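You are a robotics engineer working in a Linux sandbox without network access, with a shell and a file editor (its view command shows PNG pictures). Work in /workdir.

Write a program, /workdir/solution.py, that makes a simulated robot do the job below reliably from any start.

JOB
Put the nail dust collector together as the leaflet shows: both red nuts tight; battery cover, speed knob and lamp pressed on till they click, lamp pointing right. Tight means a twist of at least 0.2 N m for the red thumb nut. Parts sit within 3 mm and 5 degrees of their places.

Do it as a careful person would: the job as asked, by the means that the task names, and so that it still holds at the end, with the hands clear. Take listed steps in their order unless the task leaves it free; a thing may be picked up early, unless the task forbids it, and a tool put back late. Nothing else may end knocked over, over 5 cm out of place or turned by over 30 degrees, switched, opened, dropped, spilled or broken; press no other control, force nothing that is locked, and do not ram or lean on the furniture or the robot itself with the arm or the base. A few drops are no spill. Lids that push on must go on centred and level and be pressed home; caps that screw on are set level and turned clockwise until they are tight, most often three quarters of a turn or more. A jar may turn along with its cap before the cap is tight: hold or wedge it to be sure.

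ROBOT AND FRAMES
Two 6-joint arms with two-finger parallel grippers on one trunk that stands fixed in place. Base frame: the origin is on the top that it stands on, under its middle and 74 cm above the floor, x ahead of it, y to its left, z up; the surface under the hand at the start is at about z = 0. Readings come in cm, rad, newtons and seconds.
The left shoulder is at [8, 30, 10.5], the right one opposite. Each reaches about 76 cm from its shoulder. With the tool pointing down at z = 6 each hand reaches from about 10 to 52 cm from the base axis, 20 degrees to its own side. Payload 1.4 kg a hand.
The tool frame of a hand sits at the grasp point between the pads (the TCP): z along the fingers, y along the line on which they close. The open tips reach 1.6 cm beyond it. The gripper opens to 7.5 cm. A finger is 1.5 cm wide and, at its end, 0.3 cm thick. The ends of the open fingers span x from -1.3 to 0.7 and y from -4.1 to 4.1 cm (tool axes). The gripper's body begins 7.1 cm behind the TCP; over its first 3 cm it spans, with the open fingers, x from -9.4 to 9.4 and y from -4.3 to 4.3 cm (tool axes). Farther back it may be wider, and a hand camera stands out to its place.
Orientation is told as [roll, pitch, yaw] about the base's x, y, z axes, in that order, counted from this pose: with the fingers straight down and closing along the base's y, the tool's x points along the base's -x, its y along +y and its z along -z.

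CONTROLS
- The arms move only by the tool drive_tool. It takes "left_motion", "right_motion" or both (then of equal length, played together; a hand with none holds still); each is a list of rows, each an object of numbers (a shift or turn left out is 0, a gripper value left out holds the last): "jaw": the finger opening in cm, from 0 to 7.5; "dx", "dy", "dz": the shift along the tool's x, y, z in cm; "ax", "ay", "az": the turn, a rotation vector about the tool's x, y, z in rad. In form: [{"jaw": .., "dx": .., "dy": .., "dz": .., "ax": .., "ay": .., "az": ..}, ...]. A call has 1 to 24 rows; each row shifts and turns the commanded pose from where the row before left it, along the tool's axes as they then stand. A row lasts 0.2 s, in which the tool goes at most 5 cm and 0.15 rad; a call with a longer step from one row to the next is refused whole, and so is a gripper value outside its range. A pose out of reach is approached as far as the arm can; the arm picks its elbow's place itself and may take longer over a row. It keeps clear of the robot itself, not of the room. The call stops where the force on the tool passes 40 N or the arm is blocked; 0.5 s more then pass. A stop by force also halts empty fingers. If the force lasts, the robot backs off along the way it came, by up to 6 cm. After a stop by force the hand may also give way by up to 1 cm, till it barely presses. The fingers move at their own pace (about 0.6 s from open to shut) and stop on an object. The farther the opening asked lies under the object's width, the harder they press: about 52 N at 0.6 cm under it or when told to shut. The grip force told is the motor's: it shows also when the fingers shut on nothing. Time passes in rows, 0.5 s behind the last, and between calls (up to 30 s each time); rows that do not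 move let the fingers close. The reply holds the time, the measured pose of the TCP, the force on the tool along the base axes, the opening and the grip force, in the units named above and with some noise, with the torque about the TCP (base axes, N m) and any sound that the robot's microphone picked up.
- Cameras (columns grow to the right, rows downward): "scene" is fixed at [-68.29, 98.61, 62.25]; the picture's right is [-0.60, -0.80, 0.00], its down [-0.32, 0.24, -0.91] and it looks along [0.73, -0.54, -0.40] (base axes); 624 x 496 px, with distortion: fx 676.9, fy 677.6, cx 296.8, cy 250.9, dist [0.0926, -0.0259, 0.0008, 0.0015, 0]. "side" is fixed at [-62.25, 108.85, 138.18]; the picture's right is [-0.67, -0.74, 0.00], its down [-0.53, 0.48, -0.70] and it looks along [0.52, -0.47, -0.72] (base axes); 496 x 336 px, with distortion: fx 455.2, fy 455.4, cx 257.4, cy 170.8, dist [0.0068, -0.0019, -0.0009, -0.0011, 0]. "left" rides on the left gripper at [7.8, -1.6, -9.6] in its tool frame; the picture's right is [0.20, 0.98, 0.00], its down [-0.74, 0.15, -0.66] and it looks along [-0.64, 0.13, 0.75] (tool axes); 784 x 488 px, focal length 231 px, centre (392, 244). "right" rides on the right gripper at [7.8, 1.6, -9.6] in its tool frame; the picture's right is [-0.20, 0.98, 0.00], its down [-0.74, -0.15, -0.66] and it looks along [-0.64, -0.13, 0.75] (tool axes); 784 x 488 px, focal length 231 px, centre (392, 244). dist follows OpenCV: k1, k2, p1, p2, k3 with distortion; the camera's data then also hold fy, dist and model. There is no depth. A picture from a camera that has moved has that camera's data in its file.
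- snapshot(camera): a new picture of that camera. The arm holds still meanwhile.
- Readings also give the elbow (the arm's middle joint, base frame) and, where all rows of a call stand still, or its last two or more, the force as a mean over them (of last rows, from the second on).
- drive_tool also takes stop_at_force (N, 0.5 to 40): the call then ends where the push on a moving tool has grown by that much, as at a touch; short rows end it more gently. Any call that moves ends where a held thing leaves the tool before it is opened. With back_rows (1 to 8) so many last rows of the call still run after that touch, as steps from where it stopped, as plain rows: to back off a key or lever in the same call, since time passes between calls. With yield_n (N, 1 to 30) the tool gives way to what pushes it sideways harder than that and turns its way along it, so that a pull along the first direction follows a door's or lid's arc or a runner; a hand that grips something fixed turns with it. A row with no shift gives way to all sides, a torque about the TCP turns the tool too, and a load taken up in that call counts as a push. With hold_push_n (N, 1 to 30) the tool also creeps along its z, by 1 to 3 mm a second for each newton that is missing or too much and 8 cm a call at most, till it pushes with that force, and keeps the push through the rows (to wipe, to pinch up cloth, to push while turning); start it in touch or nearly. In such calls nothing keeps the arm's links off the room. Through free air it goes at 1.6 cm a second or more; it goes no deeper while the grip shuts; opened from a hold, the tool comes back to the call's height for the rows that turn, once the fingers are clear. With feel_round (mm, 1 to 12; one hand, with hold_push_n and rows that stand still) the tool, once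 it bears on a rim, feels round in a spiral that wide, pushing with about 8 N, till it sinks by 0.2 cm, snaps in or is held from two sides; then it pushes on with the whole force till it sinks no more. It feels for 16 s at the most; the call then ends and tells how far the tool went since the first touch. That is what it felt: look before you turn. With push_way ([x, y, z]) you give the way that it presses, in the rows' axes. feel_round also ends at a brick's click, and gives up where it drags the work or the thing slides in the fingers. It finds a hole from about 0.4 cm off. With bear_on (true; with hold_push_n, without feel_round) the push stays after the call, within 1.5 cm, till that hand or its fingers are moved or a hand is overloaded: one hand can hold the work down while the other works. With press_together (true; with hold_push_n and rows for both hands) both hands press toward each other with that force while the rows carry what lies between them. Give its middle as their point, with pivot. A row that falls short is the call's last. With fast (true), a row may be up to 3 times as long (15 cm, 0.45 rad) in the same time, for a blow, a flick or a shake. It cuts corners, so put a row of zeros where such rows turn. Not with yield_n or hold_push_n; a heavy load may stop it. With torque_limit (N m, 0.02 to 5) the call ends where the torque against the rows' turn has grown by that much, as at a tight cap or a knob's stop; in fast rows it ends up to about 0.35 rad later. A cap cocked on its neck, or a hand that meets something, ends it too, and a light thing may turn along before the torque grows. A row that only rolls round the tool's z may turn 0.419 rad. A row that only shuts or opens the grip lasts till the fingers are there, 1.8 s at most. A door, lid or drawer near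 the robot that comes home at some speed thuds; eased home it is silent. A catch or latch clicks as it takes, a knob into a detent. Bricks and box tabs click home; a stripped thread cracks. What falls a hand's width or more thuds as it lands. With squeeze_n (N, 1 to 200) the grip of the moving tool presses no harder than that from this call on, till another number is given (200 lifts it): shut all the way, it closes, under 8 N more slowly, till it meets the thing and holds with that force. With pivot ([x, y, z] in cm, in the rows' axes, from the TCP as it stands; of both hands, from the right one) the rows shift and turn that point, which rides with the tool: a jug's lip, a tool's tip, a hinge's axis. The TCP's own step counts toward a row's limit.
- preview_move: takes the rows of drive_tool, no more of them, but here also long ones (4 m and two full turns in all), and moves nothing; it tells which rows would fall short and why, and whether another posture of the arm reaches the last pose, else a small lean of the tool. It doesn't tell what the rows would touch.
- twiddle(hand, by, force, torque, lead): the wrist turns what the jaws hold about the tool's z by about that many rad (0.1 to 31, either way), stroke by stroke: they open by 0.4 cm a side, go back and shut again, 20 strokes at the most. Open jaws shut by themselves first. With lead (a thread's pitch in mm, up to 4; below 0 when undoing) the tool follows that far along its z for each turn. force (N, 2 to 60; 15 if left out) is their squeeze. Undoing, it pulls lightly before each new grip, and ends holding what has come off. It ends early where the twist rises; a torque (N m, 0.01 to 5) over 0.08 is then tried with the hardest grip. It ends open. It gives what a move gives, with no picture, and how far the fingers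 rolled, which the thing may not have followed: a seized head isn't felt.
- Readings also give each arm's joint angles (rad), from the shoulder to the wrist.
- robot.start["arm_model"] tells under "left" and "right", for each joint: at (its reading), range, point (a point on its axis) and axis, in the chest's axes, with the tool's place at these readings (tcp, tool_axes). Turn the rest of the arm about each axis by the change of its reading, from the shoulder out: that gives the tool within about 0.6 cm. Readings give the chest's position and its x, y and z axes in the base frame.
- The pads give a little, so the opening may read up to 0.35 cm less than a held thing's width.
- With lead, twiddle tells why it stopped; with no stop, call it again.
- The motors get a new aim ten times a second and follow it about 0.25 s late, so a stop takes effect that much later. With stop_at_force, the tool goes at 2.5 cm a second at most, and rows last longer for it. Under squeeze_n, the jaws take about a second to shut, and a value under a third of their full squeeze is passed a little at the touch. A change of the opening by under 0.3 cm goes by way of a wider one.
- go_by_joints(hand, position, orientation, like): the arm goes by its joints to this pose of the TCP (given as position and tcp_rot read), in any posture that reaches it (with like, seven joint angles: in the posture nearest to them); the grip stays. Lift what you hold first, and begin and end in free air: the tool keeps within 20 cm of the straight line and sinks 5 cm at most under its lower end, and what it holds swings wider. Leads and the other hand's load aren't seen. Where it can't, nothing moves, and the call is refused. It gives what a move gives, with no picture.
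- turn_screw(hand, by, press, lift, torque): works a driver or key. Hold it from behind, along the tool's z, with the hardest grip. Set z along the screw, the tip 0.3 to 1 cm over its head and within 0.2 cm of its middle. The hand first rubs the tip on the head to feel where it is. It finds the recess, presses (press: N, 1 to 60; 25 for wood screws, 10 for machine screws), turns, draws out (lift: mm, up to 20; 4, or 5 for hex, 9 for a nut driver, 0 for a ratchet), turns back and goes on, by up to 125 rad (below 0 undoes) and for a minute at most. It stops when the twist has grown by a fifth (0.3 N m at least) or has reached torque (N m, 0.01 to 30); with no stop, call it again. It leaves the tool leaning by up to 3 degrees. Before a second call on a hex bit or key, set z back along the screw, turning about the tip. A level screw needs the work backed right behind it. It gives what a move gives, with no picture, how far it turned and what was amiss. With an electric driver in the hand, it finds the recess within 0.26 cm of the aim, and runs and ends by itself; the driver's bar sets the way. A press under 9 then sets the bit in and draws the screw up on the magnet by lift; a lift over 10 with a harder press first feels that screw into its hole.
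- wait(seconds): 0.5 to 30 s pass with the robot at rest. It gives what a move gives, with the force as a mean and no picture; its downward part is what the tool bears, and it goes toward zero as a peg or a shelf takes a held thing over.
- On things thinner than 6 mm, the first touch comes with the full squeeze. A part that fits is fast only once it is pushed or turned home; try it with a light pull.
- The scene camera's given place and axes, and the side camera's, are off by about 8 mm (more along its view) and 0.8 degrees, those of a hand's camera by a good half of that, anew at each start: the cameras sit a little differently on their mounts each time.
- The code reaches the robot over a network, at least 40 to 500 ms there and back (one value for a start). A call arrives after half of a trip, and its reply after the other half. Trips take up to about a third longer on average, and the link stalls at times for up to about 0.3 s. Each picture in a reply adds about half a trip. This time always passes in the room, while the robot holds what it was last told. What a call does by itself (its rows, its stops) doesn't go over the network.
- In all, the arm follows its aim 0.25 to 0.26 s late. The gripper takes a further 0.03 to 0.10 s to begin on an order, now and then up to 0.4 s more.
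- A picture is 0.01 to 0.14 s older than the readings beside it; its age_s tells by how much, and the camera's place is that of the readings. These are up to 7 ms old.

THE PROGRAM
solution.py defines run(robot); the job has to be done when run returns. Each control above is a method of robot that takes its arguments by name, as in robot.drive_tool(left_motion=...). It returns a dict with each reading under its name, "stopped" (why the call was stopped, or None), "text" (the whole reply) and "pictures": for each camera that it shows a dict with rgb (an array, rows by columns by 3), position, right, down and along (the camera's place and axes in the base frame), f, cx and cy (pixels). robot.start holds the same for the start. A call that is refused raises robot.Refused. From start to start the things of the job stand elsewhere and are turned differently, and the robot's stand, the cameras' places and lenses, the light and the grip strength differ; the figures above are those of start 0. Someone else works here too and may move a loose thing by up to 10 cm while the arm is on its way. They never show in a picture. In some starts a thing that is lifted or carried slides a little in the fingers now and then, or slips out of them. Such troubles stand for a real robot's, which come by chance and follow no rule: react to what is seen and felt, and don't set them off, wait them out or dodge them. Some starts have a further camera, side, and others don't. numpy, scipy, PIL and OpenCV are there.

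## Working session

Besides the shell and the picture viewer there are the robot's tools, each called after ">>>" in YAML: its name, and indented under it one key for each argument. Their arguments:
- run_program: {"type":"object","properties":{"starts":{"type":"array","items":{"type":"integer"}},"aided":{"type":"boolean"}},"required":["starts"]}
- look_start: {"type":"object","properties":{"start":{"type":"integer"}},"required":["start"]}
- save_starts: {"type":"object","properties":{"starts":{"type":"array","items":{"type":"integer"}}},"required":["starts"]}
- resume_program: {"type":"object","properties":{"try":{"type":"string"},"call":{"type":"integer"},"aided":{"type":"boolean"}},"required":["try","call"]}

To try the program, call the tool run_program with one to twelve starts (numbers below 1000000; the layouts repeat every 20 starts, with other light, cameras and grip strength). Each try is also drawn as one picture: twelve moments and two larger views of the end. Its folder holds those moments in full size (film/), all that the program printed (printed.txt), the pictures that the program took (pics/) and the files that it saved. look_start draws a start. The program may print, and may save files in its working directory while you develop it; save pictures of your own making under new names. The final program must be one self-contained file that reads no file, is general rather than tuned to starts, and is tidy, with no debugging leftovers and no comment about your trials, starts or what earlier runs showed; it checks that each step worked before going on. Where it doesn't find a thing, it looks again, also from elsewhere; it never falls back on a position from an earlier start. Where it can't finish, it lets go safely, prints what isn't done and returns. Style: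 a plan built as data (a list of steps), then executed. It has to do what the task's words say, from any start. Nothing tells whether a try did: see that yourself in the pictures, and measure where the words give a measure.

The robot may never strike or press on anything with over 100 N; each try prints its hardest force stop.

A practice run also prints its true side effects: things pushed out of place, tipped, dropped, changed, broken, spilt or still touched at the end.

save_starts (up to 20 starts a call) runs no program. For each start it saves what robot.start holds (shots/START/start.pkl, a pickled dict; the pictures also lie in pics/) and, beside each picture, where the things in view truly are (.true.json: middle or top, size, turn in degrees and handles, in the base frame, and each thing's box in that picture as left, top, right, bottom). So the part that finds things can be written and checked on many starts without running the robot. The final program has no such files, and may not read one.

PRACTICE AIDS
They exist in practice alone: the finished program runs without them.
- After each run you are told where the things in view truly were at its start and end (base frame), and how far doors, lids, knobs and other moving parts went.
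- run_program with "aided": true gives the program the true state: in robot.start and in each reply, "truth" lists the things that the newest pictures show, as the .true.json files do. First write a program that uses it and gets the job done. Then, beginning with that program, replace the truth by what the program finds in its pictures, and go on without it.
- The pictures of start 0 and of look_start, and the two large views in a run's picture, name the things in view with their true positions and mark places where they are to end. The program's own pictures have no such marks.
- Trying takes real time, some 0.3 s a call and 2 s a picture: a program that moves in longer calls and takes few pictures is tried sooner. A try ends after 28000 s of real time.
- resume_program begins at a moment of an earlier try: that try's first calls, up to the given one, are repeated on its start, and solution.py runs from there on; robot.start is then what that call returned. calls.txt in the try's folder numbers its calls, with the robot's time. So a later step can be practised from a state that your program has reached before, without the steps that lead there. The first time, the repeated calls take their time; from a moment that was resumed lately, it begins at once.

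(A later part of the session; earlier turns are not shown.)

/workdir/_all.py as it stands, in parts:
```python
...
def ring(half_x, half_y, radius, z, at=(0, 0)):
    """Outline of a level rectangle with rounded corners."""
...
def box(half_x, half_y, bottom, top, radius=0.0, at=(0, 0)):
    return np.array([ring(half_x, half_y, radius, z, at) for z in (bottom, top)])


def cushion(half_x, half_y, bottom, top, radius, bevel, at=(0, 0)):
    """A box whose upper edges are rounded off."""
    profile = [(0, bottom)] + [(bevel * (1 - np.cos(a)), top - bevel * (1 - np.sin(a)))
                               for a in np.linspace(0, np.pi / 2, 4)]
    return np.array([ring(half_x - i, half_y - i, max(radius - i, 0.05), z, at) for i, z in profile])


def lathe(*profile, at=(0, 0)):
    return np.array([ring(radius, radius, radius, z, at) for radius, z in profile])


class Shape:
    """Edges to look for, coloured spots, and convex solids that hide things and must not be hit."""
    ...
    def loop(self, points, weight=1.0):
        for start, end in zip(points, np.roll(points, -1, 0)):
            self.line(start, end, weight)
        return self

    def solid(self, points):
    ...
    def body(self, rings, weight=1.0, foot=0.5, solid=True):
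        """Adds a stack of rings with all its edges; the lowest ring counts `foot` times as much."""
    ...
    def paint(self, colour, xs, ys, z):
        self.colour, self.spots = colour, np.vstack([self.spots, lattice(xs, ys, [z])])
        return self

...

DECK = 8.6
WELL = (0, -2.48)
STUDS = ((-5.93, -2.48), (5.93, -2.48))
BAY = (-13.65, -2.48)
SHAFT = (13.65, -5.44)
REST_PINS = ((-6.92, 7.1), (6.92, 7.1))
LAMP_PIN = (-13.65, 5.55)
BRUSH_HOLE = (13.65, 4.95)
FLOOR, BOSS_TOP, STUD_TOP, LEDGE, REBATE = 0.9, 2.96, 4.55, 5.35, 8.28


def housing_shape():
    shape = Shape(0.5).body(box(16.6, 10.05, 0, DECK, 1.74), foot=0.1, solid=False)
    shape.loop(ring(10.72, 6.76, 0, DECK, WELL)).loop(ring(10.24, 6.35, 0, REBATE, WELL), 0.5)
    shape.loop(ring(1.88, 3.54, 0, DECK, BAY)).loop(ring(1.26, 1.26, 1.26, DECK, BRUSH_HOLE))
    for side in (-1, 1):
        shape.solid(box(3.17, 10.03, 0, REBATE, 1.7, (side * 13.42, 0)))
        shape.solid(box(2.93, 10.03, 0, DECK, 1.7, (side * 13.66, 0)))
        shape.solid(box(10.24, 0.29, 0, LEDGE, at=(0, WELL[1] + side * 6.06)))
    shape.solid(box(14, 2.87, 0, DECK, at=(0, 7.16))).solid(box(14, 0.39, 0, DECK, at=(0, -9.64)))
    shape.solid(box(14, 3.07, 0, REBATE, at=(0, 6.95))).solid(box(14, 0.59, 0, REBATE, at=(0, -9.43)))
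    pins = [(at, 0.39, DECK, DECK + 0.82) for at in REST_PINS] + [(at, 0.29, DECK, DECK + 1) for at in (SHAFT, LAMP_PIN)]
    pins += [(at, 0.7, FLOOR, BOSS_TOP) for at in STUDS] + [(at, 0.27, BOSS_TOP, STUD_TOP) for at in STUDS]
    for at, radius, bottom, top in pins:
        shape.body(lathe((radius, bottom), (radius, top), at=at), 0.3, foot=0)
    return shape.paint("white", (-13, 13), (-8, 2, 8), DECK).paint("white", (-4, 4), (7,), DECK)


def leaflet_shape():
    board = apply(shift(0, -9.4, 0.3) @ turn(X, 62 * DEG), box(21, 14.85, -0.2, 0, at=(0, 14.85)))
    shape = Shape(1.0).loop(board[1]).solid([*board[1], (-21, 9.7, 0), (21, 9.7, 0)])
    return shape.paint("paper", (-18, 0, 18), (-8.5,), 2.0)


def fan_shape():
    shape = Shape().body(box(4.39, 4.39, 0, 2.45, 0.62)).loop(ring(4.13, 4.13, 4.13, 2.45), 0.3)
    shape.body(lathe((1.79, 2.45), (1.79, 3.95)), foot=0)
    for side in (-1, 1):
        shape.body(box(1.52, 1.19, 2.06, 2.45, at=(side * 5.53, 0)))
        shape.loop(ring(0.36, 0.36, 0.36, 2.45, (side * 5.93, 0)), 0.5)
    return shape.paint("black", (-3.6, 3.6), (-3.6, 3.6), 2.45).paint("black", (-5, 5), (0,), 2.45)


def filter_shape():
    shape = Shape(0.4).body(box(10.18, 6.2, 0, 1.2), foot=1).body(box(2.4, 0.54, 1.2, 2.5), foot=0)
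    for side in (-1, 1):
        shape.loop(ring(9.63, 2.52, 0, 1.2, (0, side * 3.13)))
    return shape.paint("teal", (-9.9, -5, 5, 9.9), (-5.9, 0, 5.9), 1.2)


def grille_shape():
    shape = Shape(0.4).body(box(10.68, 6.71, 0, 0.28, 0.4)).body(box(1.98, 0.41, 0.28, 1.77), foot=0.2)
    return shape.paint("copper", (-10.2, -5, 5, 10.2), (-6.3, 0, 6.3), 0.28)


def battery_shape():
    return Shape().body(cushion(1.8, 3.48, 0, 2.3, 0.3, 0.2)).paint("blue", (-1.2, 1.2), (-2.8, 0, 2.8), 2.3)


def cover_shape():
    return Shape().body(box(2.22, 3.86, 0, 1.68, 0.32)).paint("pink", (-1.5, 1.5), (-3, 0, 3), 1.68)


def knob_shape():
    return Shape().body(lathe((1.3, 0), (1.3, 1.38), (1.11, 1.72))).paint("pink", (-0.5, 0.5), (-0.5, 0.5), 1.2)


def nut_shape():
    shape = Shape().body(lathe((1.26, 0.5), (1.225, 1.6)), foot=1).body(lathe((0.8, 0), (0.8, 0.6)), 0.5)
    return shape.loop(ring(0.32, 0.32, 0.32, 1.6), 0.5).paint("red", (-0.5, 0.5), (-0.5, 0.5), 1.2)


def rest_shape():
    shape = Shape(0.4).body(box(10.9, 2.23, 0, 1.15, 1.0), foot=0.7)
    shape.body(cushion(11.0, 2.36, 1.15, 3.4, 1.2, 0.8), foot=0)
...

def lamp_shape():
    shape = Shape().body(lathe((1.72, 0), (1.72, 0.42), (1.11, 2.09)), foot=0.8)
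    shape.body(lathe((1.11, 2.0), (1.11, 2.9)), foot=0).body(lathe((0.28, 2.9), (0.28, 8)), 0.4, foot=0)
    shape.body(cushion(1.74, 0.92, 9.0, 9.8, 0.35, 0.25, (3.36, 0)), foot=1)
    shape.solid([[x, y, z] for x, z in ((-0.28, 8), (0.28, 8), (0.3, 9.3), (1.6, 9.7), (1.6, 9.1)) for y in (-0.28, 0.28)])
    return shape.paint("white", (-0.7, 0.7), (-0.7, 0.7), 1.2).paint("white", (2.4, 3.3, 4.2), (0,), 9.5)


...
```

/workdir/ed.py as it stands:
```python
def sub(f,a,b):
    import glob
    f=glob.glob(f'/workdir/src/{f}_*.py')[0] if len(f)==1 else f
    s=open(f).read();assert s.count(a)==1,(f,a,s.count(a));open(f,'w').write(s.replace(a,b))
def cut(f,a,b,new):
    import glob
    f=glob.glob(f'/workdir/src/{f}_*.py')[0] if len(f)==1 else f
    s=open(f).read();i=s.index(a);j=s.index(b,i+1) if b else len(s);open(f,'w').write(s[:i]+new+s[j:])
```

```bash
cd /workdir && cat src/f_scene.py src/g_finder.py src/h_parts.py
```

```text
# ---------------------------------------------------------------- what is known of the scene

NUDGE = spread(0.08, 0.2)


class Thing:
    """A rigid thing; its pose is kept relative to what carries it (the table, an arm or the housing)."""

    def __init__(self, name, shape, period=2 * np.pi):
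        self.name, self.shape, self.period = name, shape, period
        self.carrier = self.local = None

    @property
    def pose(self):
        return self.local if self.carrier is None else self.carrier.pose @ self.local


def misfit(thing, pose):
    """Covariance of a sighting's error that comes from a shape being slightly unlike the real thing."""
    depth = np.r_[inv(pose)[:3, 3] * 0.08 / thing.shape.radius, 0, 0, 0]
    return spread(0.02, 0.08 + 1 / thing.shape.radius) + np.outer(depth, depth)


class Scene:
    """Joint estimate (a Kalman filter) of the arms' errors and the poses of all things."""

    def __init__(self, arms, things):
        self.arms, self.things = arms, things
        doubts = [np.diag(ERROR_DEVIATIONS ** 2)] * len(arms) + [np.eye(6)] * len(things)
        ends = np.cumsum([len(doubt) for doubt in doubts])
        self.slots = {owner: slice(end - len(doubt), end) for owner, doubt, end in zip(arms + things, doubts, ends)}
        self.doubt = block_diag(*doubts)
        for arm in arms:
            self.anchor(arm)

    def anchor(self, arm):
        """Uses that the readings place the fingers within millimetres in the middle of the arm's range."""
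        read = arm.foot @ shift(33.7, 0, 1.5) @ DOWN
        joints, info = solve(arm.foot, read), inv(spread(0.35, 90))
        change, self.doubt, _ = self.weigh(self.tool_slopes(arm, joints, 0), 0, info,
                                           info @ to_twist(inv(arm.model(joints, 0)) @ read))
        self.correct(change)

    def known(self, but=()):
        return [thing for thing in self.things if thing.local is not None and thing not in but]

    def put(self, thing, pose, doubt, carrier=None):
        """Starts the estimate of a thing afresh at this pose in the base frame."""
        thing.carrier, thing.local = carrier, pose if carrier is None else inv(carrier.pose) @ pose
        slot = self.slots[thing]
        self.doubt[slot] = self.doubt[:, slot] = 0
        self.unsettle(thing, doubt)

    def unsettle(self, owner, doubt):
        self.doubt[self.slots[owner], self.slots[owner]] += doubt

    def tool_slopes(self, arm, joints, play):
        """How the tool's twist in this posture depends on the estimate."""
        slopes = np.zeros((6, len(self.doubt)))
        varied = arm.model(joints, play, arm.errors + 1e-6 * np.eye(len(arm.errors)))
        slopes[:, self.slots[arm]] = to_twist(inv(arm.model(joints, play)) @ varied).T / 1e-6
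        return slopes

    def expect(self, view, thing):
        """A thing's pose before the camera, and how its twist depends on the estimate and on the view's nudge."""
        slopes = np.zeros((6, len(self.doubt)))
        slopes[:, self.slots[thing]] = np.eye(6)
        if thing.carrier is view.arm:
            return inv(view.arm.mount) @ thing.local, slopes, np.zeros((6, 6))
        if isinstance(thing.carrier, Thing):
            slopes[:, self.slots[thing.carrier]] = adjoint(inv(thing.local))
        from_tool = inv(view.tool) @ thing.pose
        by_nudge = -adjoint(inv(from_tool))
        return inv(view.arm.mount) @ from_tool, slopes + by_nudge @ self.tool_slopes(view.arm, view.joints, view.play), by_nudge

    def correct(self, change):
        for arm in self.arms:
            arm.errors = arm.errors + change[self.slots[arm]]
        for thing in self.known():
            thing.local = thing.local @ from_twist(change[self.slots[thing]])

    def weigh(self, slopes, noise, info, pull):
        """Kalman step: the change of the estimate, its new doubt, and the weighted surprise."""
        shared = self.doubt @ slopes.T
        damping = inv(np.eye(len(info)) + info @ (slopes @ shared + noise))
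        doubt = self.doubt - shared @ damping @ info @ shared.T
        return shared @ damping @ pull, (doubt + doubt.T) / 2, damping @ pull

    def calibrate(self, views):
        """Tunes the arms' errors till the rays to features that two pictures share meet."""
        pairs = list(shared_features(views))
        noise, total = block_diag(*[NUDGE] * len(views)), np.zeros(len(self.doubt))
        for tolerance in np.geomspace(0.08, 0.003, 12):
            cameras = [view.camera for view in views]
            to_base = [adjoint(view.tool) for view in views]
            info, pull = np.zeros_like(noise), np.zeros(len(noise))
            for i, j, first, second in pairs:
                a, b = first @ cameras[i][:3, :3].T, second @ cameras[j][:3, :3].T
                start, end = cameras[i][:3, 3], cameras[j][:3, 3]
                normal = np.cross(a, b)
                by_a, by_b = np.cross(a, np.cross(b, end - start)), np.cross(b, np.cross(end - start, a))
                scale = np.sqrt(norm(by_a) ** 2 + norm(by_b) ** 2 + 1)
                miss = normal @ (end - start) / scale
                rows = np.c_[np.c_[-normal, by_a - np.cross(start, normal)] @ to_base[i],
                             np.c_[normal, by_b + np.cross(end, normal)] @ to_base[j]] / scale[:, None]
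                weights = min(1, 30 / len(a)) / tolerance ** 2 / (1 + (miss / tolerance) ** 2) ** 2
                index = np.r_[6 * i:6 * i + 6, 6 * j:6 * j + 6]
                info[np.ix_(index, index)] += rows.T @ (rows * weights[:, None])
                pull[index] -= rows.T @ (weights * miss)
            slopes = np.vstack([self.tool_slopes(view.arm, view.joints, view.play) for view in views])
            pull += info @ (slopes @ total + np.concatenate([view.nudge for view in views]))
            change, doubt, surprise = self.weigh(slopes, noise, info, pull)
            self.correct(change - total)
            total = change
            for view, nudge in zip(views, (noise @ surprise).reshape(-1, 6)):
                view.nudge = nudge
        self.doubt = doubt

    def sight(self, view, thing):
        pose, slopes, by_nudge = self.expect(view, thing)
        bodies = [(other.shape, other.pose) for other in self.known([thing])]
        return view.sight(thing.shape, pose, slopes @ self.doubt @ slopes.T + by_nudge @ NUDGE @ by_nudge.T,
                          lambda points: view.hides(points, bodies))

    def rate(self, thing, views):
        """How well a thing's edges and colour fit in the pictures that show it best."""
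        bodies = [(other.shape, other.pose) for other in self.known([thing])]

        def showing(view):
            points = apply(inv(view.camera) @ thing.pose, thing.shape.points[::len(thing.shape.points) // 25])
            return np.mean(~view.hides(points, bodies)) ** 2 / norm(points).mean()

        sightings = [self.sight(view, thing) for view in sorted(views, key=showing)[-4:]]
        return np.mean([s.match * s.tint for s in sightings if s] or 0)

    def observe(self, view, things, least=0.5):
        """Updates the estimate from a picture; returns the sightings of the things that were recognised."""
        view.nudge = np.zeros(6)
        sightings = {thing: self.sight(view, thing) for thing in things}
        self.last = sightings
        seen = {thing: s for thing, s in sightings.items() if s and s.match > least}
        if seen:
            poses, slopes, by_nudge = zip(*(self.expect(view, thing) for thing in seen))
            slopes, by_nudge = np.vstack(slopes), np.vstack(by_nudge)
            noise = by_nudge @ NUDGE @ by_nudge.T + block_diag(*map(misfit, seen, poses))
            change, self.doubt, surprise = self.weigh(slopes, noise, block_diag(*[s.info for s in seen.values()]),
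                                                      np.concatenate([s.pull for s in seen.values()]))
            self.correct(change)
            view.nudge = NUDGE @ by_nudge.T @ surprise
        return seen


# ---------------------------------------------------------------- finding things

WALL = 72
TABLE = ((1, -85), (WALL + 2, 75))
FLAT = spread([0.5, 0.5, 0.01], [0.02, 0.02, 3])


class Chart:
    """Pictures laid over one another on level planes, where a thing's outline and colour can be sought."""

    CELL = 0.4

    def __init__(self, views, bodies, area=TABLE):
        self.views = [(view, inv(view.camera)) for view in views]
        self.bodies, self.layers, self.shares = bodies, {}, {}
        self.grid = np.stack(np.meshgrid(*[np.arange(*ends, self.CELL) for ends in zip(*area)], [0], indexing="ij"),
                             -1)[:, :, 0].astype(np.float32)

    def share(self, z):
        """How much each picture counts at each cell, by how well it shows it."""
        level = 3 * (z // 3) + 2.9
        if level not in self.shares:
            coarse = cv2.resize(self.grid, None, fx=0.25, fy=0.25) + [0, 0, level]
            weights = []
            for view, into in self.views:
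                points = apply(into, coarse.reshape(-1, 3))
                sharpness = max(inv(into)[Z, 3] - level, 0) / np.maximum(norm(points), 25) ** 3
                weights.append((sharpness * ~view.hides(points, self.bodies)).reshape(coarse.shape[:2]))
            self.shares[level] = np.float32(weights / (np.sum(weights, 0) + 4e-5))
        return self.shares[level]

    def layer(self, z, colour=None):
        """Edge directions at this height, or the likeness to a colour."""
        if (z, colour) not in self.layers:
            total = np.zeros(self.grid.shape[:2] + (1 if colour else 2,), np.float32)
            for (view, into), share in zip(self.views, self.share(z)):
                pixels = view.project(cv2.transform(self.grid, (into @ shift(z=z))[:3]))
                found = (likeness(colour, sample(view.rgb, pixels), view.table_tone)[..., None] if colour
                         else edge_field(sample(view.tones(), pixels), 0.8, 0.04))
                total += found * cv2.resize(share, total.shape[1::-1])[..., None]
            self.layers[z, colour] = total
        return self.layers[z, colour]

    def stamp(self, images, points, weights):
        """Weighted mean of the images, each read at its point's offset from every cell."""
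        total = np.zeros(self.grid.shape[:2], np.float32)
        for image, cells, weight in zip(images, np.round(points[:, :2] / self.CELL).astype(int), weights / sum(weights)):
            source, target = (tuple(slice(max(s * c, 0), max(n + min(s * c, 0), 0)) for c, n in zip(cells, total.shape))
                              for s in (1, -1))
            total[target] += np.float32(weight) * image[source]
        return total

    def candidates(self, shape, stance, period):
        """Yields (score, pose) for a shape that rests in this stance, best first."""
        random = np.random.default_rng(0)
        index = shape.facing(apply(inv(stance), [[0, 0, 1000]])[0])
        index = index[abs(shape.tangents[index] @ stance[Z, :3]) < 0.5]
        index = random.choice(index, 100, p=shape.weights[index] / shape.weights[index].sum())
        heights = [np.round(apply(stance, points)[:, Z] * 2) / 2 for points in (shape.points[index], shape.spots)]
        bearings = np.arange(12) * np.pi / 6
        edges = {z: np.maximum(np.tensordot(np.float32([np.cos(bearings), np.sin(bearings)]), self.layer(z), (0, 2)), 0)
                 for z in set(heights[0])}
        tints = [self.layer(z, shape.colour)[..., 0] for z in heights[1]]
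        best, best_yaw = np.zeros((2,) + self.grid.shape[:2])
        for yaw in np.arange(0, period + 1e-6, 0.7 / norm(apply(stance, shape.points)[:, :2]).max()):
            pose = turn(Z, yaw) @ stance
            dx, dy, _ = pose[:3, :3] @ shape.tangents[index].T
            ways = np.round(np.arctan2(-dy, dx) * 12 / np.pi).astype(int) % 12
            score = self.stamp([edges[z][way] for z, way in zip(heights[0], ways)], apply(pose, shape.points[index]),
                               np.ones(len(index)))
            score *= self.stamp(tints, apply(pose, shape.spots), np.ones(len(tints)))
            best_yaw[score > best] = yaw
            best = np.maximum(best, score)
        while best.max() > 0.03:
            cell = np.unravel_index(best.argmax(), best.shape)
            yield best[cell], shift(*self.grid[cell]) @ turn(Z, best_yaw[cell]) @ stance
            best[norm(self.grid - self.grid[cell]) < 2] = 0


# ---------------------------------------------------------------- the parts

TILTS = np.array([0, 7, 14, 21, 28, 34, 39, -8, -16, -24]) * DEG
ROUND = 15 * DEG


class Part(Thing):
    """A loose part: how it may be gripped and where it goes in the housing.

    It looks the same after a turn by `period`. The fingers close on `width`, at one of the angles `ways`
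    from its y, their tips at `grip_height`. It starts to engage `travel` above its seat.
    """

    def __init__(self, name, shape, period, width, grip_height, seat, travel, ways=(0,), tilts=TILTS):
        super().__init__(name, shape, period)
        self.width, self.grip_height, self.seat, self.travel = width, grip_height, shift(*seat), travel
        self.twins = turn(Z, np.arange(0, 2 * np.pi - 1e-6, period))
        self.tilts, ways = lattice(TILTS, np.radians(ways)).T
        self.fit_to_mount = np.isin(self.tilts, tilts)
        self.grips = (shift(z=grip_height + 0.63 * abs(np.sin(self.tilts))) @ turn(Z, ways) @ turn(Y, -self.tilts)
                      @ DOWN @ shift(0.15, 0, -TIP))
        self.height = shape.points[:, Z].max()


def make_parts():
    half, whole, ear_top = np.pi, 2 * np.pi, FLOOR + 2.45
    return [
        Part("filter", filter_shape(), half, 1.08, 1.45, (*WELL, LEDGE), DECK - LEDGE),
        Part("grille", grille_shape(), half, 0.82, 0.55, (*WELL, REBATE), DECK - REBATE),
        Part("fan", fan_shape(), half, 3.58, 2.7, (*WELL, FLOOR), STUD_TOP - BOSS_TOP, range(0, 180, 15)),
        Part("battery cover", cover_shape(), half, 4.44, 0.4, (*BAY, DECK), 1.3, [90]),
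        Part("battery", battery_shape(), half, 3.6, 1.25, (*BAY, DECK - 1), 1.0, [90]),
        Part("brush", brush_shape(), ROUND, 3.6, 4.2, (*BRUSH_HOLE, DECK - 2.5), 2.5),
        Part("wrist rest", rest_shape(), half, 4.72, 0.8, (0, REST_PINS[0][1], DECK), 0.82),
        Part("speed knob", knob_shape(), ROUND, 2.6, 0.35, (*SHAFT, DECK), 1.0),
        Part("first nut", nut_shape(), ROUND, 2.52, 0.4, (*STUDS[0], ear_top), STUD_TOP - ear_top, tilts=[0]),
        Part("second nut", nut_shape(), ROUND, 2.52, 0.4, (*STUDS[1], ear_top), STUD_TOP - ear_top, tilts=[0]),
        Part("lamp", lamp_shape(), whole, 2.22, 2.05, (*LAMP_PIN, DECK), 1.0, range(0, 360, 15)),
    ]
```

```bash
cd /workdir && cat src/i_planner.py src/j_driver.py src/k_job.py
```

```text
# ---------------------------------------------------------------- planning

HOVER = 1.5
CRUISE = 14
SPARE_JAW = 2.0


def raised(pose, height):
    return shift(z=height) @ pose


class Planner:
    """Chooses grips, places and routes that the arms can reach without touching anything."""

    def __init__(self, scene):
        self.scene = scene

    def room_at(self, points, but=(), limit=3):
        """Distance from each point to the mast and the known things, up to the limit."""
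        flat = points.reshape(-1, 3)
        gaps = MAST.distance(flat, limit)
        for thing in self.scene.known(but):
            gaps = np.minimum(gaps, thing.shape.distance(apply(inv(thing.pose), flat), limit))
        return gaps.reshape(points.shape[:-1])

    def room(self, arm, joints, gap, but=(), loads=()):
        """For each posture, the least distance from the arm and its loads to anything else, the other arm being parked."""
        probes = [hand_probes(SIDES[arm.hand], gap)]
        for load in loads:
            points = apply(load.local, load.shape.points[::len(load.shape.points) // 70 + 1])
            probes.append(np.c_[points, np.zeros(len(points))])
        probes = np.vstack(probes)
        hand, links = (apply(arm.model(joints, 0), probes[:, :3]), probes[:, 3]), arm.balls(joints, (1, 2, 3, 5))
        gaps = [ball_gap(hand, arm.balls(joints, (0, 1)))]
        for centres, radii in (hand, links):
            free = np.minimum(self.room_at(centres, [*but, *loads], radii.max() + 3), centres[..., Z])
            gaps.append((np.minimum(free, WALL - centres[..., X]) - radii).min(-1))
            gaps += [ball_gap((centres, radii), other.balls(other.parked, LINK_BALLS))
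                     for other in self.scene.arms if other is not arm]
        return np.min(gaps, 0)

    def route(self, arm, goal):
        """Postures from the arm's aim to the goal, raised and drawn in as needed, and a pace for each."""
        loads = [thing for thing in self.scene.known() if thing.carrier is arm]
        ends = np.array([arm.aim, goal])
        if leeway(goal) < 0:
            raise Trouble("a pose is out of the %s arm's reach" % arm.hand)
        line = np.linspace(*ends, int(abs(goal - arm.aim) @ [40, 30, 25, 10, 15, 12] / 2.5) + 2)
        from_end = np.arange(len(line)) * 0.4
        first, last = np.minimum(self.room(arm, ends, arm.gap, loads=loads) - 0.15, 0.25)
        needed = np.minimum(np.minimum(first + from_end, last + from_end[::-1]), 1.3)[:, None, None]
        for ups, backs in ((12, 1), (14, 6)):
            grid = withdrawn(line[:, None, None], 1.8 * np.arange(ups)[:, None], 3.0 * np.arange(backs))
            possible = leeway(grid) > min(0.01, leeway(ends).min() - 1e-3)
            room, tolls = np.full((2,) + possible.shape, -9.0)
            room[possible] = np.concatenate([self.room(arm, some, arm.gap, loads=loads) for some in batches(grid[possible])])
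            tolls[possible] = 0.3 * np.maximum(CRUISE - arm.motor_pose(grid[possible])[:, Z, 3], 0) + np.maximum(3 - room[possible], 0)
            cells = cheapest_way(room > needed, tolls)
            if cells is not None:
                return grid[cells], np.clip(room[cells] / 3, 0.35, 1)
        raise Trouble("no free way for the %s arm" % arm.hand)

    def strain(self, arm, part, grips, rise):
        """How awkward these tool poses and the way up from them are for the joints; infinite if out of reach."""
        joints = [arm.rough_joints_for(raised(grips, height)) for height in (0, rise)]
        spare = np.minimum(leeway(joints[0]) - 0.04, leeway(joints[1]))
        return np.where(spare > 0.03, 0.06 / np.maximum(spare, 0.03) + 0.1 * abs(joints[0][..., 5]), np.inf)

    def crowding(self, arm, part, grip, rise, spare_jaw):
        """How tight it is for the hand on the way down to this pose; infinite if it would touch."""
        joints = arm.joints_for(raised(grip, np.array([0.3, rise / 2, rise])))
        if leeway(joints).min() < 0.02:
            return np.inf
        room = self.room(arm, joints, min(part.width + spare_jaw, MAX_JAW), [part]).min()
        return 0.3 / room if room > 0.3 else np.inf

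    def options(self, arm, part, pose, rise, spare_jaw, wanted):
        """For each of the wanted grips: the cost and the tool pose of the best way to have it at this pose."""
        tools = pose @ part.twins @ part.grips[:, None]
        strains = self.strain(arm, part, tools, rise)
        costs, chosen = np.full(len(tools), np.inf), tools[:, 0].copy()
        for g in np.flatnonzero(wanted):
            for t in np.argsort(strains[g]):
                if strains[g, t] + 0.5 < costs[g]:
                    cost = strains[g, t] + self.crowding(arm, part, tools[g, t], rise, spare_jaw)
                    if cost < costs[g]:
                        costs[g], chosen[g] = cost, tools[g, t]
        return costs + 1.5 * abs(part.tilts), chosen


def ball_gap(some, others):
    """Least distance between two sets of balls, each given as (centres, radii)."""
    (a, a_radii), (b, b_radii) = some, others
    squares = (a * a).sum(-1)[..., None] + (b * b).sum(-1)[..., None, :] - 2 * a @ np.swapaxes(b, -1, -2)
    return (np.sqrt(abs(squares)) - a_radii[:, None] - b_radii).min((-1, -2))


def batches(items, size=300):
    return np.array_split(items, len(items) // size + 1)


def cheapest_way(free, tolls):
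    """Free cells on the cheapest way along a grid's first axis, where each step ahead pays a toll; None if blocked."""
    cells = np.argwhere(free)
    if not (free[0, 0, 0] and free[-1, 0, 0]):
        return None
    a, b = KDTree(cells).query_pairs(1.5, output_type="ndarray").T
    costs = norm(cells[a] - cells[b]) + (cells[a, 0] != cells[b, 0]) * np.maximum(tolls[free][a], tolls[free][b])
    _, previous = dijkstra(csr_matrix((costs, (a, b)), (len(cells),) * 2), False, 0, True)
    way = [np.searchsorted(cells[:, 0], len(free) - 1)]
    while way[-1] > 0:
        way.append(previous[way[-1]])
    return tuple(cells[way[::-1]].T) if way[-1] == 0 else None


# ---------------------------------------------------------------- moving

ROW_KEYS = ("dx", "dy", "dz", "ax", "ay", "az")
ROWS_PER_CALL = 24


class Driver:
    """Turns wished-for postures into calls to the robot and keeps the arms' readings current."""

    def __init__(self, robot, arms):
        self.robot, self.arms = robot, arms

    def call(self, control, **arguments):
        try:
            reply = getattr(self.robot, control)(**arguments)
        except self.robot.Refused as refusal:
            raise Trouble("%s was refused: %s" % (control, refusal)) from refusal
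        for arm in self.arms:
            arm.note(reply)
        return reply

    def picture(self, arm):
        return View(arm, self.robot.snapshot(camera=arm.hand)["pictures"][arm.hand], self.arms)

    def follow(self, ways, pace=1.0, jaw=None, still=0, **options):
        """Leads each arm from its aim through its postures, easing in and out; returns the last reply."""
        timed = {}
        for arm, postures in ways.items():
            knots = np.vstack([arm.aim, postures])
            if np.isnan(knots).any():
                raise Trouble("a pose is out of the %s arm's reach" % arm.hand)
            dense = np.vstack([knots[0], *np.linspace(knots[:-1], knots[1:], 11, axis=1)[:, 1:]])
            tools = arm.motor_pose(dense)
            steps = to_twist(inv(tools[:-1]) @ tools[1:])
            rows = np.max([norm(steps[:, :3]) / 4, norm(steps[:, 3:]) / 0.14, abs(np.diff(dense, axis=0)).max(1) / 0.16], 0)
            timed[arm] = dense, np.r_[0, np.cumsum(rows / np.repeat(pace * np.ones(len(knots) - 1), 10) + 1e-9)]
        count = int(np.ceil(max(clock[-1] for _, clock in timed.values())))
        shares = np.cumsum([0, 0.5] + [1] * (count - 1) + [0.5, 0.2] if count > 1 else [0, 1])
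        motions, passed = {}, {}
        for arm, (dense, clock) in timed.items():
            passed[arm] = np.transpose([np.interp(shares / shares[-1] * clock[-1], clock, joint) for joint in dense.T])
            tools = arm.motor_pose(passed[arm])
            motions[arm] = [dict(zip(ROW_KEYS, row)) for row in to_twist(inv(tools[:-1]) @ tools[1:]).tolist()] + [{}] * still
            if jaw is not None:
                motions[arm][0]["jaw"] = float(jaw)
        for first in range(0, len(shares) - 1 + still, ROWS_PER_CALL):
            for arm in ways:
                for arm.aim in passed[arm][first:first + ROWS_PER_CALL + 1]:
                    arm.pass_through(np.clip(arm.passed, arm.aim - STICKING, arm.aim + STICKING))
            reply = self.call("drive_tool", **options,
                              **{arm.hand + "_motion": rows[first:first + ROWS_PER_CALL] for arm, rows in motions.items()})
            if reply["stopped"]:
                for arm in ways:
                    arm.aim = arm.joints
                break
        return reply

    def move(self, ways, **options):
        """The same through free air, where any stop is trouble."""
        reply = self.follow(ways, **options)
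        for arm in ways:
            arm.aim = np.clip(arm.aim, arm.joints - 2 * STICKING, arm.joints + 2 * STICKING)
        if reply["stopped"]:
            raise Trouble(reply["stopped"])
        return reply

    @staticmethod
    def line(arm, tool):
        """Postures along the straight line from the arm's aim to this true pose."""
        start = arm.tool_at(arm.aim)
        return arm.joints_for(start @ from_twist(np.linspace(0, 1, 7)[1:, None] * to_twist(inv(start) @ tool)))

    def glide(self, arm, tool, pace=0.4, **options):
        return self.move({arm: self.line(arm, tool)}, pace=pace, **options)

    def settle(self, arm, tool, points, tolerance, tries=8):
        """Corrects for the joints' friction till these points (tool axes) lie where the pose puts them."""
        wanted = arm.joints_for(tool)
        for _ in range(tries):
            miss = (apply(arm.pose, points) - apply(tool, points)) * [1, 1, 0.5]
            if norm(miss).max() < tolerance:
                return True
            aim = arm.aim + 0.8 * (wanted - arm.joints)
            self.move({arm: np.clip(aim, wanted - 1.5 * STICKING, wanted + 1.5 * STICKING)})
        return False


# ---------------------------------------------------------------- the job

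SURVEY = ([(0, 30, 29, 0.3, 0, 0), (-1.1, 22, 26, 0.15, 0, 0)]
          + [(swing, 20, 31, 0.4, -0.55, 1.57) for swing in (-1.3, -0.65, 0, 0.65, 1.3)]
          + [(1.1, 22, 26, 0.15, 0, 0)]
          + [(swing, 34, 31, 0.42, 0.55, -1.57) for swing in (1.4, 0.8, 0.2, -0.4, -1.0)])


class Job:
    """The skills that the plan's steps are made of."""

    def __init__(self, robot):
        self.arms = [Arm(hand, robot.start) for hand in SIDES]
        self.housing, self.leaflet = Thing("housing", housing_shape()), Thing("leaflet", leaflet_shape())
        self.parts = {part.name: part for part in make_parts()}
        self.scene = Scene(self.arms, [self.housing, self.leaflet, *self.parts.values()])
        self.planner, self.driver = Planner(self.scene), Driver(robot, self.arms)

    # Looking

    def survey(self):
        self.driver.move({arm: posture(arm.aim[0], 34, 29, 0.35, *arm.aim[4:]) for arm in self.arms})
        views = []
        for stop in SURVEY:
            self.driver.move({arm: posture(*stop) for arm in self.arms}, still=1)
            views += [self.driver.picture(arm) for arm in self.arms]
        for arm in self.arms:
            calibrate_mount([view for view in views if view.arm is arm])
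        self.scene.calibrate(views)
        for things in ([self.housing], [self.leaflet], self.parts.values()):
            self.find(things, views)
            for view in views:
                self.scene.observe(view, self.scene.known())
        self.driver.move({arm: arm.parked for arm in self.arms})

    def find(self, things, views, area=TABLE):
        chart = Chart(views, [(thing.shape, thing.pose) for thing in self.scene.known(things)], area)
        for thing in things:
            thing.local, rated = None, []
            doubt = FLAT + (thing is self.leaflet) * spread([2, 0, 0], 0)
            free = (pose for _, pose in chart.candidates(thing.shape, np.eye(4), thing.period)
                    if self.planner.room_at(apply(pose, thing.shape.spots), [thing]).min() > 0)
            for pose in itertools.islice(free, 3):
                self.scene.put(thing, pose, doubt)
                rated.append((self.scene.rate(thing, views), pose))
            rating, pose = max(rated, key=lambda pair: pair[0], default=(0, None))
            thing.local = pose if rating > 0.3 else None

    def look(self, arm, things):
        view = self.driver.picture(arm)
        seen = self.scene.observe(view, things)
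        arm.nudge, arm.nudged_at = view.nudge, view.joints
        return seen

    # Handling

    def travel(self, arm, joints, **options):
        postures, paces = self.planner.route(arm, joints)
        self.driver.move({arm: postures}, pace=paces, **options)

    def park(self, arm):
        self.travel(arm, arm.parked)

    def jaws(self, arm, opening, **options):
        return self.driver.call("drive_tool", **{arm.hand + "_motion": [{"jaw": float(opening)}]}, **options)

    def pick(self, arm, part, tool):
        grip = inv(part.pose) @ tool
        rise = min(part.height - part.grip_height, 2.6) + HOVER
        self.travel(arm, arm.joints_for(raised(tool, rise)), jaw=MAX_JAW)
        self.scene.unsettle(part, spread([0.3, 0.3, 0], [0, 0, 2 * (part.period > ROUND)]))
        if part not in self.look(arm, self.scene.known([self.leaflet])):
            raise Trouble("the %s is not where it was" % part.name)
        self.driver.glide(arm, raised(part.pose @ grip, 0.15), jaw=min(part.width + SPARE_JAW, MAX_JAW))
        self.look(arm, self.scene.known([self.leaflet]))
        self.driver.settle(arm, part.pose @ grip, [(0, 0, TIP)], 0.08)
        self.jaws(arm, 0)
        self.scene.put(part, part.pose, spread([0.15, 0.15, 0.05], 1), arm)
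        self.look(arm, [part])
        self.driver.glide(arm, raised(arm.pose, 2.5))
```

```bash
cd /workdir && cat dev_rec.py xl.py x6.py p.sh ed.py t7.py
```

```text
import pickle as _pk, time as _tm, traceback as _tb, os as _os, sys as _sys, types as _ty
cv2.setNumThreads(1)
np.set_printoptions(precision=2,suppress=True,linewidth=220,floatmode='fixed',sign=' ')
_U=np.array([1,1,1,DEG,DEG,DEG])
class _P(_pk.Pickler):
    def persistent_id(s,o):
        if isinstance(o,Rec): return 'robot'
        if isinstance(o,(type,_ty.FunctionType)) and o.__module__==Rec.__module__ and globals().get(o.__name__) is o: return o.__name__
class _L(_pk.Unpickler):
    def persistent_load(s,k): return s.robot if k=='robot' else globals()[k]
def save_state(job,name):
    with open(name+'.pkl','wb') as f: _P(f).dump(job)
    print('STATE',name,'call',job.driver.robot.n)
def load_state(path,robot):
    l=_L(open(path,'rb'));l.robot=robot;job=l.load()
    for p in make_parts():
        q=job.parts[p.name];q.__dict__={**p.__dict__,**{k:v for k,v in q.__dict__.items() if k in('local','carrier','fast','done')}}
    for a in job.arms: a.__dict__.setdefault('parked',posture(SIDES[a.hand]*.9,22,27,.2,0,0))
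    job.housing.shape=housing_shape()
    return job
class Rec:
    """dev wrapper: records calls"""
    def __init__(s,robot): s._r=robot; s.start=robot.start; s.Refused=robot.Refused; s.n=0; s.truth=None; s.f=open('log.pkl','wb'); _pk.dump(s.start,s.f)
    def __getattr__(s,name):
        if name.startswith('_'): raise AttributeError(name)
        def f(**k):
            s.n+=1
            try: o=getattr(s._r,name)(**k)
            except s.Refused as e: _pk.dump((name,k,str(e)),s.f); print('REFUSED',e); raise
            _pk.dump((name,k,o),s.f);s.f.flush();s.truth=o.get('truth') or s.truth
            if name!='snapshot':
                h=k.get('hand') or ('left' if 'left_motion' in k else 'right')
                std=('_position:','_tcp_rot:','_force:','_ft_torque:','_finger_gap:','_joint angles:','_elbow:','chest ','joints allow')
                extra=[l for l in o['text'].split('\n') if not l.startswith('t:') and not any(x in l for x in std)]
                print(f"  #{s.n} t{o['t']} {h[0]}",np.array(o[h+'_position']),'F',o[h+'_force'],o[h+'_ft_torque'],'g',o[h+'_finger_gap'],o[h+'_gripper_force'],{a:b for a,b in k.items() if 'motion' not in a} or '',o['stopped'] or '',extra or '')
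            return o
        return f
_look=Job.look
def _dev_look(s,arm,*a,**k):
    before={t:t.pose for t in s.scene.known()}
    pic=s.driver.picture
    keep=[]
    s.driver.picture=lambda arm:(keep.append(pic(arm)),keep[-1])[1]
    try: r=_look(s,arm,*a,**k)
    finally: del s.driver.picture
    n=s.driver.robot.n;v=keep[-1]
    print(f' look #{n}','nudge',v.nudge/_U,'|'.join(f" {t.name.split()[-1]} {x.match:.2f}/{x.tint:.2f}/{x.length:.0f}"+(str(to_twist(inv(before[t])@t.pose)/_U) if t in before and t.local is not None and (t.carrier is arm or norm((before[t]-t.pose)[:3,3])>.05) else '') for t,x in s.scene.last.items() if x))
    with open('looks.pkl','ab') as f: _pk.dump(dict(n=n,f=v.focal,balls=v.balls,hand=arm.hand,camera=v.camera,tool=v.tool,joints=v.joints,play=v.play,gap=arm.gap,poses={t.name:t.pose for t in s.scene.known()},held=[t.name for t in s.scene.known() if t.carrier is arm],jpg=cv2.imencode('.png',v.rgb[:,:,::-1])[1],truth=s.driver.robot.truth),f)
    return r
Job.look=_dev_look
def true_rel(job,name):
    T=job.driver.robot.truth or []
    print('  TRUE',[(t['name'],t['centre'],t['yaw'],t['tilt'],t['foot_top_z'],{k:v for k,v in t.items() if k not in('name','centre','yaw','tilt','foot_top_z','size','box')} or '') for t in T if name.split()[-1] in t['name'] or 'housing' in t['name']])
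def off(job,part):
    rel=inv(job.housing.pose@part.seat)@part.pose@part.twins
    tw=to_twist(rel);return tw[norm(tw[:,3:]).argmin()]
def lookp(job,arm,part):
    job.scene.unsettle(part,spread(0.04,[.4,.4,.3*(part.period>ROUND)]));job.look(arm,[part,job.housing]);print('   OFF',off(job,part)/_U)
def carry(job,part):
    pl=job.planner;best=[]
    for a in job.arms:
        c1,T1=pl.options(a,part,part.pose,3,2,part.tilts<9);c2,T2=pl.options(a,part,job.housing.pose@part.seat,part.travel+1,.8,part.fit_to_mount);g=(c1+c2).argmin();best.append(((c1+c2)[g],a,T1[g],T2[g]@inv(part.grips[g])))
    c,arm,T1,P2=min(best,key=lambda b:b[0]);print('==',part.name,arm.hand,c)
    for a in job.arms:
        if a is not arm and abs(a.joints[0]-SIDES[a.hand]*.9)>.05: job.park(a)
    G=inv(part.pose)@T1;tw=part.twins[np.argmin([np.abs(t@part.grips-G).sum((1,2)).min() for t in part.twins])];place=inv(job.housing.pose)@P2@inv(tw)
    job.pick(arm,part,T1)
    job.travel(arm,arm.joints_for(raised(job.housing.pose@place@inv(part.local),part.travel+1.2)))
    job.scene.unsettle(part,spread(0.15,[1,1,1*(part.period>ROUND)]))
    return arm,place
def lower(job,arm,part,place,end=0.08,steps=40):
    bias=np.zeros(6);low=9;stall=0;span=min(part.shape.radius,6)*(part.period==np.pi)
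    for step in range(steps):
        if step%3==0: lookp(job,arm,part)
        goal=job.housing.pose@place@shift(*(0.03*np.sqrt(max(stall-2,0))*np.array([np.cos(stall*.9),np.sin(stall*.9)])))
        e=to_twist(inv(goal)@part.pose);h=e[2];miss=norm(e[:2])+span*abs(e[5])
        print('     e',e/_U,'stall',stall,'bias',bias/DEG)
        if h<end: return True
        at=lambda z:arm.joints_for(raised(goal,z)@inv(part.local))
        if step: bias=np.clip(bias+0.7*(at(h)-arm.joints),-1.5*DEG,1.5*DEG)
        if step==0: z=part.travel+.3
        elif h>part.travel+.1 and miss>.07 and step<8: z+=.7*(part.travel+.2-h)
        else:
            z=max(z-(.25 if h>part.travel-.3 else .4),h-.55)
            stall=stall+1 if h>low-.06 else 0;low=min(low,h) if not stall else low
        job.driver.follow({arm:at(z)+bias},pace=.4)
    return False
def press(job,arm,part,forces):
    for f in forces:
        o=job.driver.follow({arm:arm.joints+windup(arm.joints,part.local[:3,3],f)},pace=.2);print('    press',f,off(job,part)/_U)
def release(job,arm,part):
    job.driver.follow({arm:arm.joints},pace=.3)
    job.jaws(arm,part.width+.9);job.scene.put(part,part.pose,spread(.1,[1,1,1*(part.period>ROUND)]),job.housing)
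    job.driver.glide(arm,raised(arm.pose,part.height-part.grip_height+1.5 if part.name!='lamp' else 1));lookp(job,arm,part)
def run(robot):
    R=Rec(robot);job=load_state('/workdir/runs/015_start10/nuton.pkl',R);R.n=113
    part=job.parts['second nut'];arm=part.carrier;D=job.driver;place=job.place
    def tr(): return [(t['centre'],t['yaw'],t['foot_top_z']) for t in R.truth if 'nut' in t['name'] and t['centre'][2]>2]
    bias=np.zeros(2);h=1.0
    for k,tg in enumerate([(0,y) for y in (0,.05,.1,.15,.2,.25,.3)]+[(x,.15) for x in (-.2,-.15,-.1,-.05,0,.05,.1,.15,.2,0,0)]):
        at=lambda z:arm.joints_for(job.housing.pose@shift(*(bias+tg),z)@place@inv(part.local))
        D.follow({arm:[at(1.45)]},pace=.4);D.follow({arm:[at(1.1),at(.5)]},pace=.08)
        job.look(arm,[job.housing]);e=(inv(job.housing.pose@part.seat)@part.pose)[:3,3];bias+=.5*(tg-e[:2]);print('PECK',k,tg,e,arm.force,tr())
    save_state(job,'peck');print(' '*2500)
#!/bin/bash
# p.sh run start
cat /workdir/runs/$(printf %03d $1)_start$2/printed.txt | sed -E "s/'(left|right)_mean[^']*'(, )?//g; s/'stops so far[^']*'(, )?//; s/\[\]//; s/ +/ /g" | cut -c1-${W:-260}
def sub(f,a,b):
    import glob
    f=glob.glob(f'/workdir/src/{f}_*.py')[0] if len(f)==1 else f
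    s=open(f).read();assert s.count(a)==1,(f,a,s.count(a));open(f,'w').write(s.replace(a,b))
def cut(f,a,b,new):
    import glob
    f=glob.glob(f'/workdir/src/{f}_*.py')[0] if len(f)==1 else f
    s=open(f).read();i=s.index(a);j=s.index(b,i+1) if b else len(s);open(f,'w').write(s[:i]+new+s[j:])
from dev import *
def world(st):
    S=pickle.load(open(f'shots/{st}/start.pkl','rb'));it=[]
    for f in glob.glob(f'shots/{st}/pics/*.true.json'): it+=json.load(open(f))['things']
    arms=[Arm(h,S) for h in SIDES];parts=make_parts();H=Thing('housing',housing_shape());Lf=Thing('leaflet',leaflet_shape());sc=Scene(arms,[H,Lf]+parts);tr=truths(it)
    if st==0: tr.append(('knob',shift(30.1,5.4)))
    if st in(10,13,19): tr.append(('leaflet',shift(60,-22)@turn(Z,-np.pi/2)))
    for k,P in tr: sc.put([t for t in sc.things if t.name.split()[-1]==k and t.local is None][0],P,FLAT)
    for a in arms: a.joints=a.aim=posture(SIDES[a.hand]*1.1,22,26,.15,0,0)
    return sc,arms,H,parts
if __name__=='__main__':
  for st in map(int,sys.argv[1:]):
    sc,arms,H,parts=world(st);pl=Planner(sc);out=[];t=time.time()
    for p in parts:
        txt='';direct=False;PK=[];MT=[]
        for a in arms:
            c1,_=pl.options(a,p,p.pose,2.5,2,p.tilts<9);c2,_=pl.options(a,p,H.pose@p.seat,p.travel+1,.8,p.fit_to_mount)
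            direct|=np.isfinite(c1+c2).any()
            f=lambda c:f"{a.hand[0]}{p.tilts[c.argmin()]/DEG:.0f}" if np.isfinite(c).any() else ''
            PK.append(f(c1));MT.append(f(c2))
        out.append(f"{p.name.split()[-1][:3]} {''.join(PK) or 'NONE'}{'>' if direct else '~'}{''.join(MT) or 'NONE'}")
    print(st,round(time.time()-t),' | '.join(out))
```

```bash
cd /workdir && cat > /tmp/e1.py <<'EOF'
from ed import *
cut('c','DECK = 8.6','def leaflet_shape','''DECK = 8.6
WELL = (0, -2.475)
STUDS = ((-5.94, -2.475), (5.94, -2.475))
BAY = (-13.65, -2.475)
SHAFT = (13.65, -5.44)
REST_PINS = ((-6.93, 7.12), (6.93, 7.12))
LAMP_PIN = (-13.65, 5.55)
BRUSH_HOLE = (13.65, 4.94)
FLOOR, BOSS_TOP, STUD_TOP, LEDGE, BAY_FLOOR, REBATE = 0.9, 3.05, 4.6, 5.35, 7.62, 8.28


def housing_shape():
    shape = Shape(0.5).body(box(16.6, 10.06, 0, DECK, 1.74), foot=0.1, solid=False)
    shape.loop(ring(10.7, 6.75, 0, DECK, WELL)).loop(ring(10.23, 6.36, 0, REBATE, WELL), 0.5)
    shape.loop(ring(1.9, 3.53, 0, DECK, BAY)).loop(ring(1.28, 1.28, 1.28, DECK, BRUSH_HOLE))
    for side in (-1, 1):
        shape.solid(box(3.17, 10.03, 0, REBATE, 1.7, (side * 13.42, 0)))
        shape.solid(box(2.93, 10.03, 0, DECK, 1.7, (side * 13.66, 0)))
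        shape.solid(box(10.24, 0.29, 0, LEDGE, at=(0, WELL[1] + side * 6.06)))
    shape.solid(box(14, 2.87, 0, DECK, at=(0, 7.16))).solid(box(14, 0.39, 0, DECK, at=(0, -9.64)))
    shape.solid(box(14, 3.07, 0, REBATE, at=(0, 6.95))).solid(box(14, 0.59, 0, REBATE, at=(0, -9.43)))
    pins = [(at, 0.39, DECK, DECK + 0.81) for at in REST_PINS] + [(at, 0.29, DECK, DECK + 1) for at in (SHAFT, LAMP_PIN)]
    pins += [(at, 0.7, FLOOR, BOSS_TOP) for at in STUDS] + [(at, 0.26, BOSS_TOP, STUD_TOP) for at in STUDS]
    for at, radius, bottom, top in pins:
        shape.body(lathe((radius, bottom), (radius, top), at=at), 0.3, foot=0)
    for at in (SHAFT, LAMP_PIN):
        shape.loop(ring(0.7, 0.7, 0.7, DECK + 0.03, at))
    return shape.paint("white", (-13, 13), (-8, 2, 8), DECK).paint("white", (-4, 4), (7,), DECK)


''')
cut('c','def fan_shape','def lamp_shape','''def fan_shape():
    shape = Shape().body(box(4.37, 4.37, 0, 2.41, 0.62)).loop(ring(4.12, 4.12, 4.12, 2.41), 0.3)
    shape.body(lathe((1.8, 2.41), (1.8, 3.91)), foot=0)
    for side in (-1, 1):
        shape.body(box(1.5, 1.17, 2.03, 2.41, at=(side * 5.53, 0)))
        shape.loop(ring(0.36, 0.36, 0.36, 2.41, (side * 5.94, 0)), 0.5)
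    return shape.paint("black", (-3.6, 3.6), (-3.6, 3.6), 2.45).paint("black", (-5, 5), (0,), 2.45)


def filter_shape():
    shape = Shape(0.4).body(box(10.17, 6.19, 0, 1.17), foot=1).body(box(2.43, 0.49, 1.17, 2.47), foot=0)
    for side in (-1, 1):
        shape.loop(ring(9.65, 2.53, 0, 1.17, (0, side * 3.14)))
    return shape.paint("teal", (-9.9, -5, 5, 9.9), (-5.9, 0, 5.9), 1.2)


def grille_shape():
    shape = Shape(0.4).body(box(10.64, 6.67, 0, 0.35, 0.34)).body(box(1.94, 0.42, 0.35, 1.76), foot=0.2)
    return shape.paint("copper", (-10.2, -5, 5, 10.2), (-6.3, 0, 6.3), 0.35)


def battery_shape():
    return Shape().body(cushion(1.8, 3.46, 0.08, 2.25, 0.3, 0.17)).paint("blue", (-1.2, 1.2), (-2.8, 0, 2.8), 2.25)


def cover_shape():
    return Shape().body(box(2.21, 3.85, 0, 1.67, 0.38)).paint("pink", (-1.5, 1.5), (-3, 0, 3), 1.67)


def knob_shape():
    return Shape().body(lathe((1.32, 0), (1.28, 1.42), (1.12, 1.7))).paint("pink", (-0.5, 0.5), (-0.5, 0.5), 1.2)


def nut_shape():
    shape = Shape().body(lathe((1.28, 0.57), (1.21, 1.6)), foot=1).body(lathe((0.8, 0), (0.8, 0.6)), 0.5)
    return shape.loop(ring(0.32, 0.32, 0.32, 1.6), 0.5).paint("red", (-0.5, 0.5), (-0.5, 0.5), 1.2)


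def rest_shape():
    shape = Shape(0.4).body(box(10.86, 2.23, 0, 1.15, 1.05), foot=0.7)
    shape.body(cushion(10.97, 2.38, 1.15, 3.35, 1.01, 0.81), foot=0)
    return shape.paint("mauve", (-9, -3, 3, 9), (-0.8, 0.8), 2.45)


def brush_shape():
    shape = Shape().body(lathe((1.18, 0), (1.18, 3.36)))
    shape.body(lathe((1.18, 3.36), (1.54, 4.6), (1.79, 5.3), (1.75, 6), (1.17, 6.55), (0.2, 6.8)), foot=0)
    return shape.paint("purple", (-0.7, 0.7), (-0.7, 0.7), 5.6)


''')
sub('h','FLOOR + 2.45','FLOOR + 2.4')
sub('h','STUD_TOP - BOSS_TOP','STUD_TOP - FLOOR - 2.03')
EOF
python /tmp/e1.py 2>&1 || (cp /tmp/e1.py e1.py && python e1.py && rm e1.py); ls start0/pics runs/017_start10 ; W=220 ./p.sh 17 10 | tail -12
```

```text
runs/017_start10:
calls.txt
film
film.png
log.pkl
looks.pkl
peck.pkl
pics
printed.txt
solution.py

start0/pics:
000_left.json
000_left.png
000_right.json
000_right.png
000_scene.json
000_scene.png
000_side.json
000_side.png
 look #161 nudge [-0.12 -0.11 -0.03 -0.09 -0.09 -0.19] housing 0.76/0.89/2906
PECK 15 (0.2, 0.15) [ 0.30 0.15 1.01] [-1.10 -0.40 5.50] [([25.2, -24.5, 5.3], 161.0, [4.5, 6.1])]
 #162 t203.4 r [ 25.01 -23.38 6.79] F [-1.6, -1.6, -2.0] [0.01, -0.09, 0.07] g 2.49 51.2 
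 #163 t205.3 r [ 25.22 -23.29 6.53] F [0.2, -0.4, 3.8] [0.01, 0.09, -0.01] g 2.49 50.2 
 look #164 nudge [-0.10 -0.11 -0.01 -0.02 -0.07 -0.29] housing 0.74/0.86/2892
PECK 16 (0, 0.15) [ 0.04 0.15 0.96] [ 0.20 -0.40 3.80] [([25.2, -24.2, 5.2], 160.0, [4.4, 6.0])]
 #165 t206.6 r [ 25.04 -23.45 6.71] F [-1.8, -0.2, -2.8] [-0.03, -0.04, 0.01] g 2.49 51.1 
 #166 t208.4 r [ 25.24 -23.39 6.19] F [0.1, -0.2, 1.3] [-0.04, -0.03, 0.01] g 2.49 50.8 
 look #167 nudge [-0.10 -0.08 -0.01 -0.06 -0.04 -0.32] housing 0.74/0.85/2852
PECK 17 (0, 0.15) [ 0.11 0.17 0.61] [ 0.10 -0.20 1.30] [([25.2, -24.3, 4.9], 160.0, [4.1, 5.7])]
STATE peck call 167
 
```

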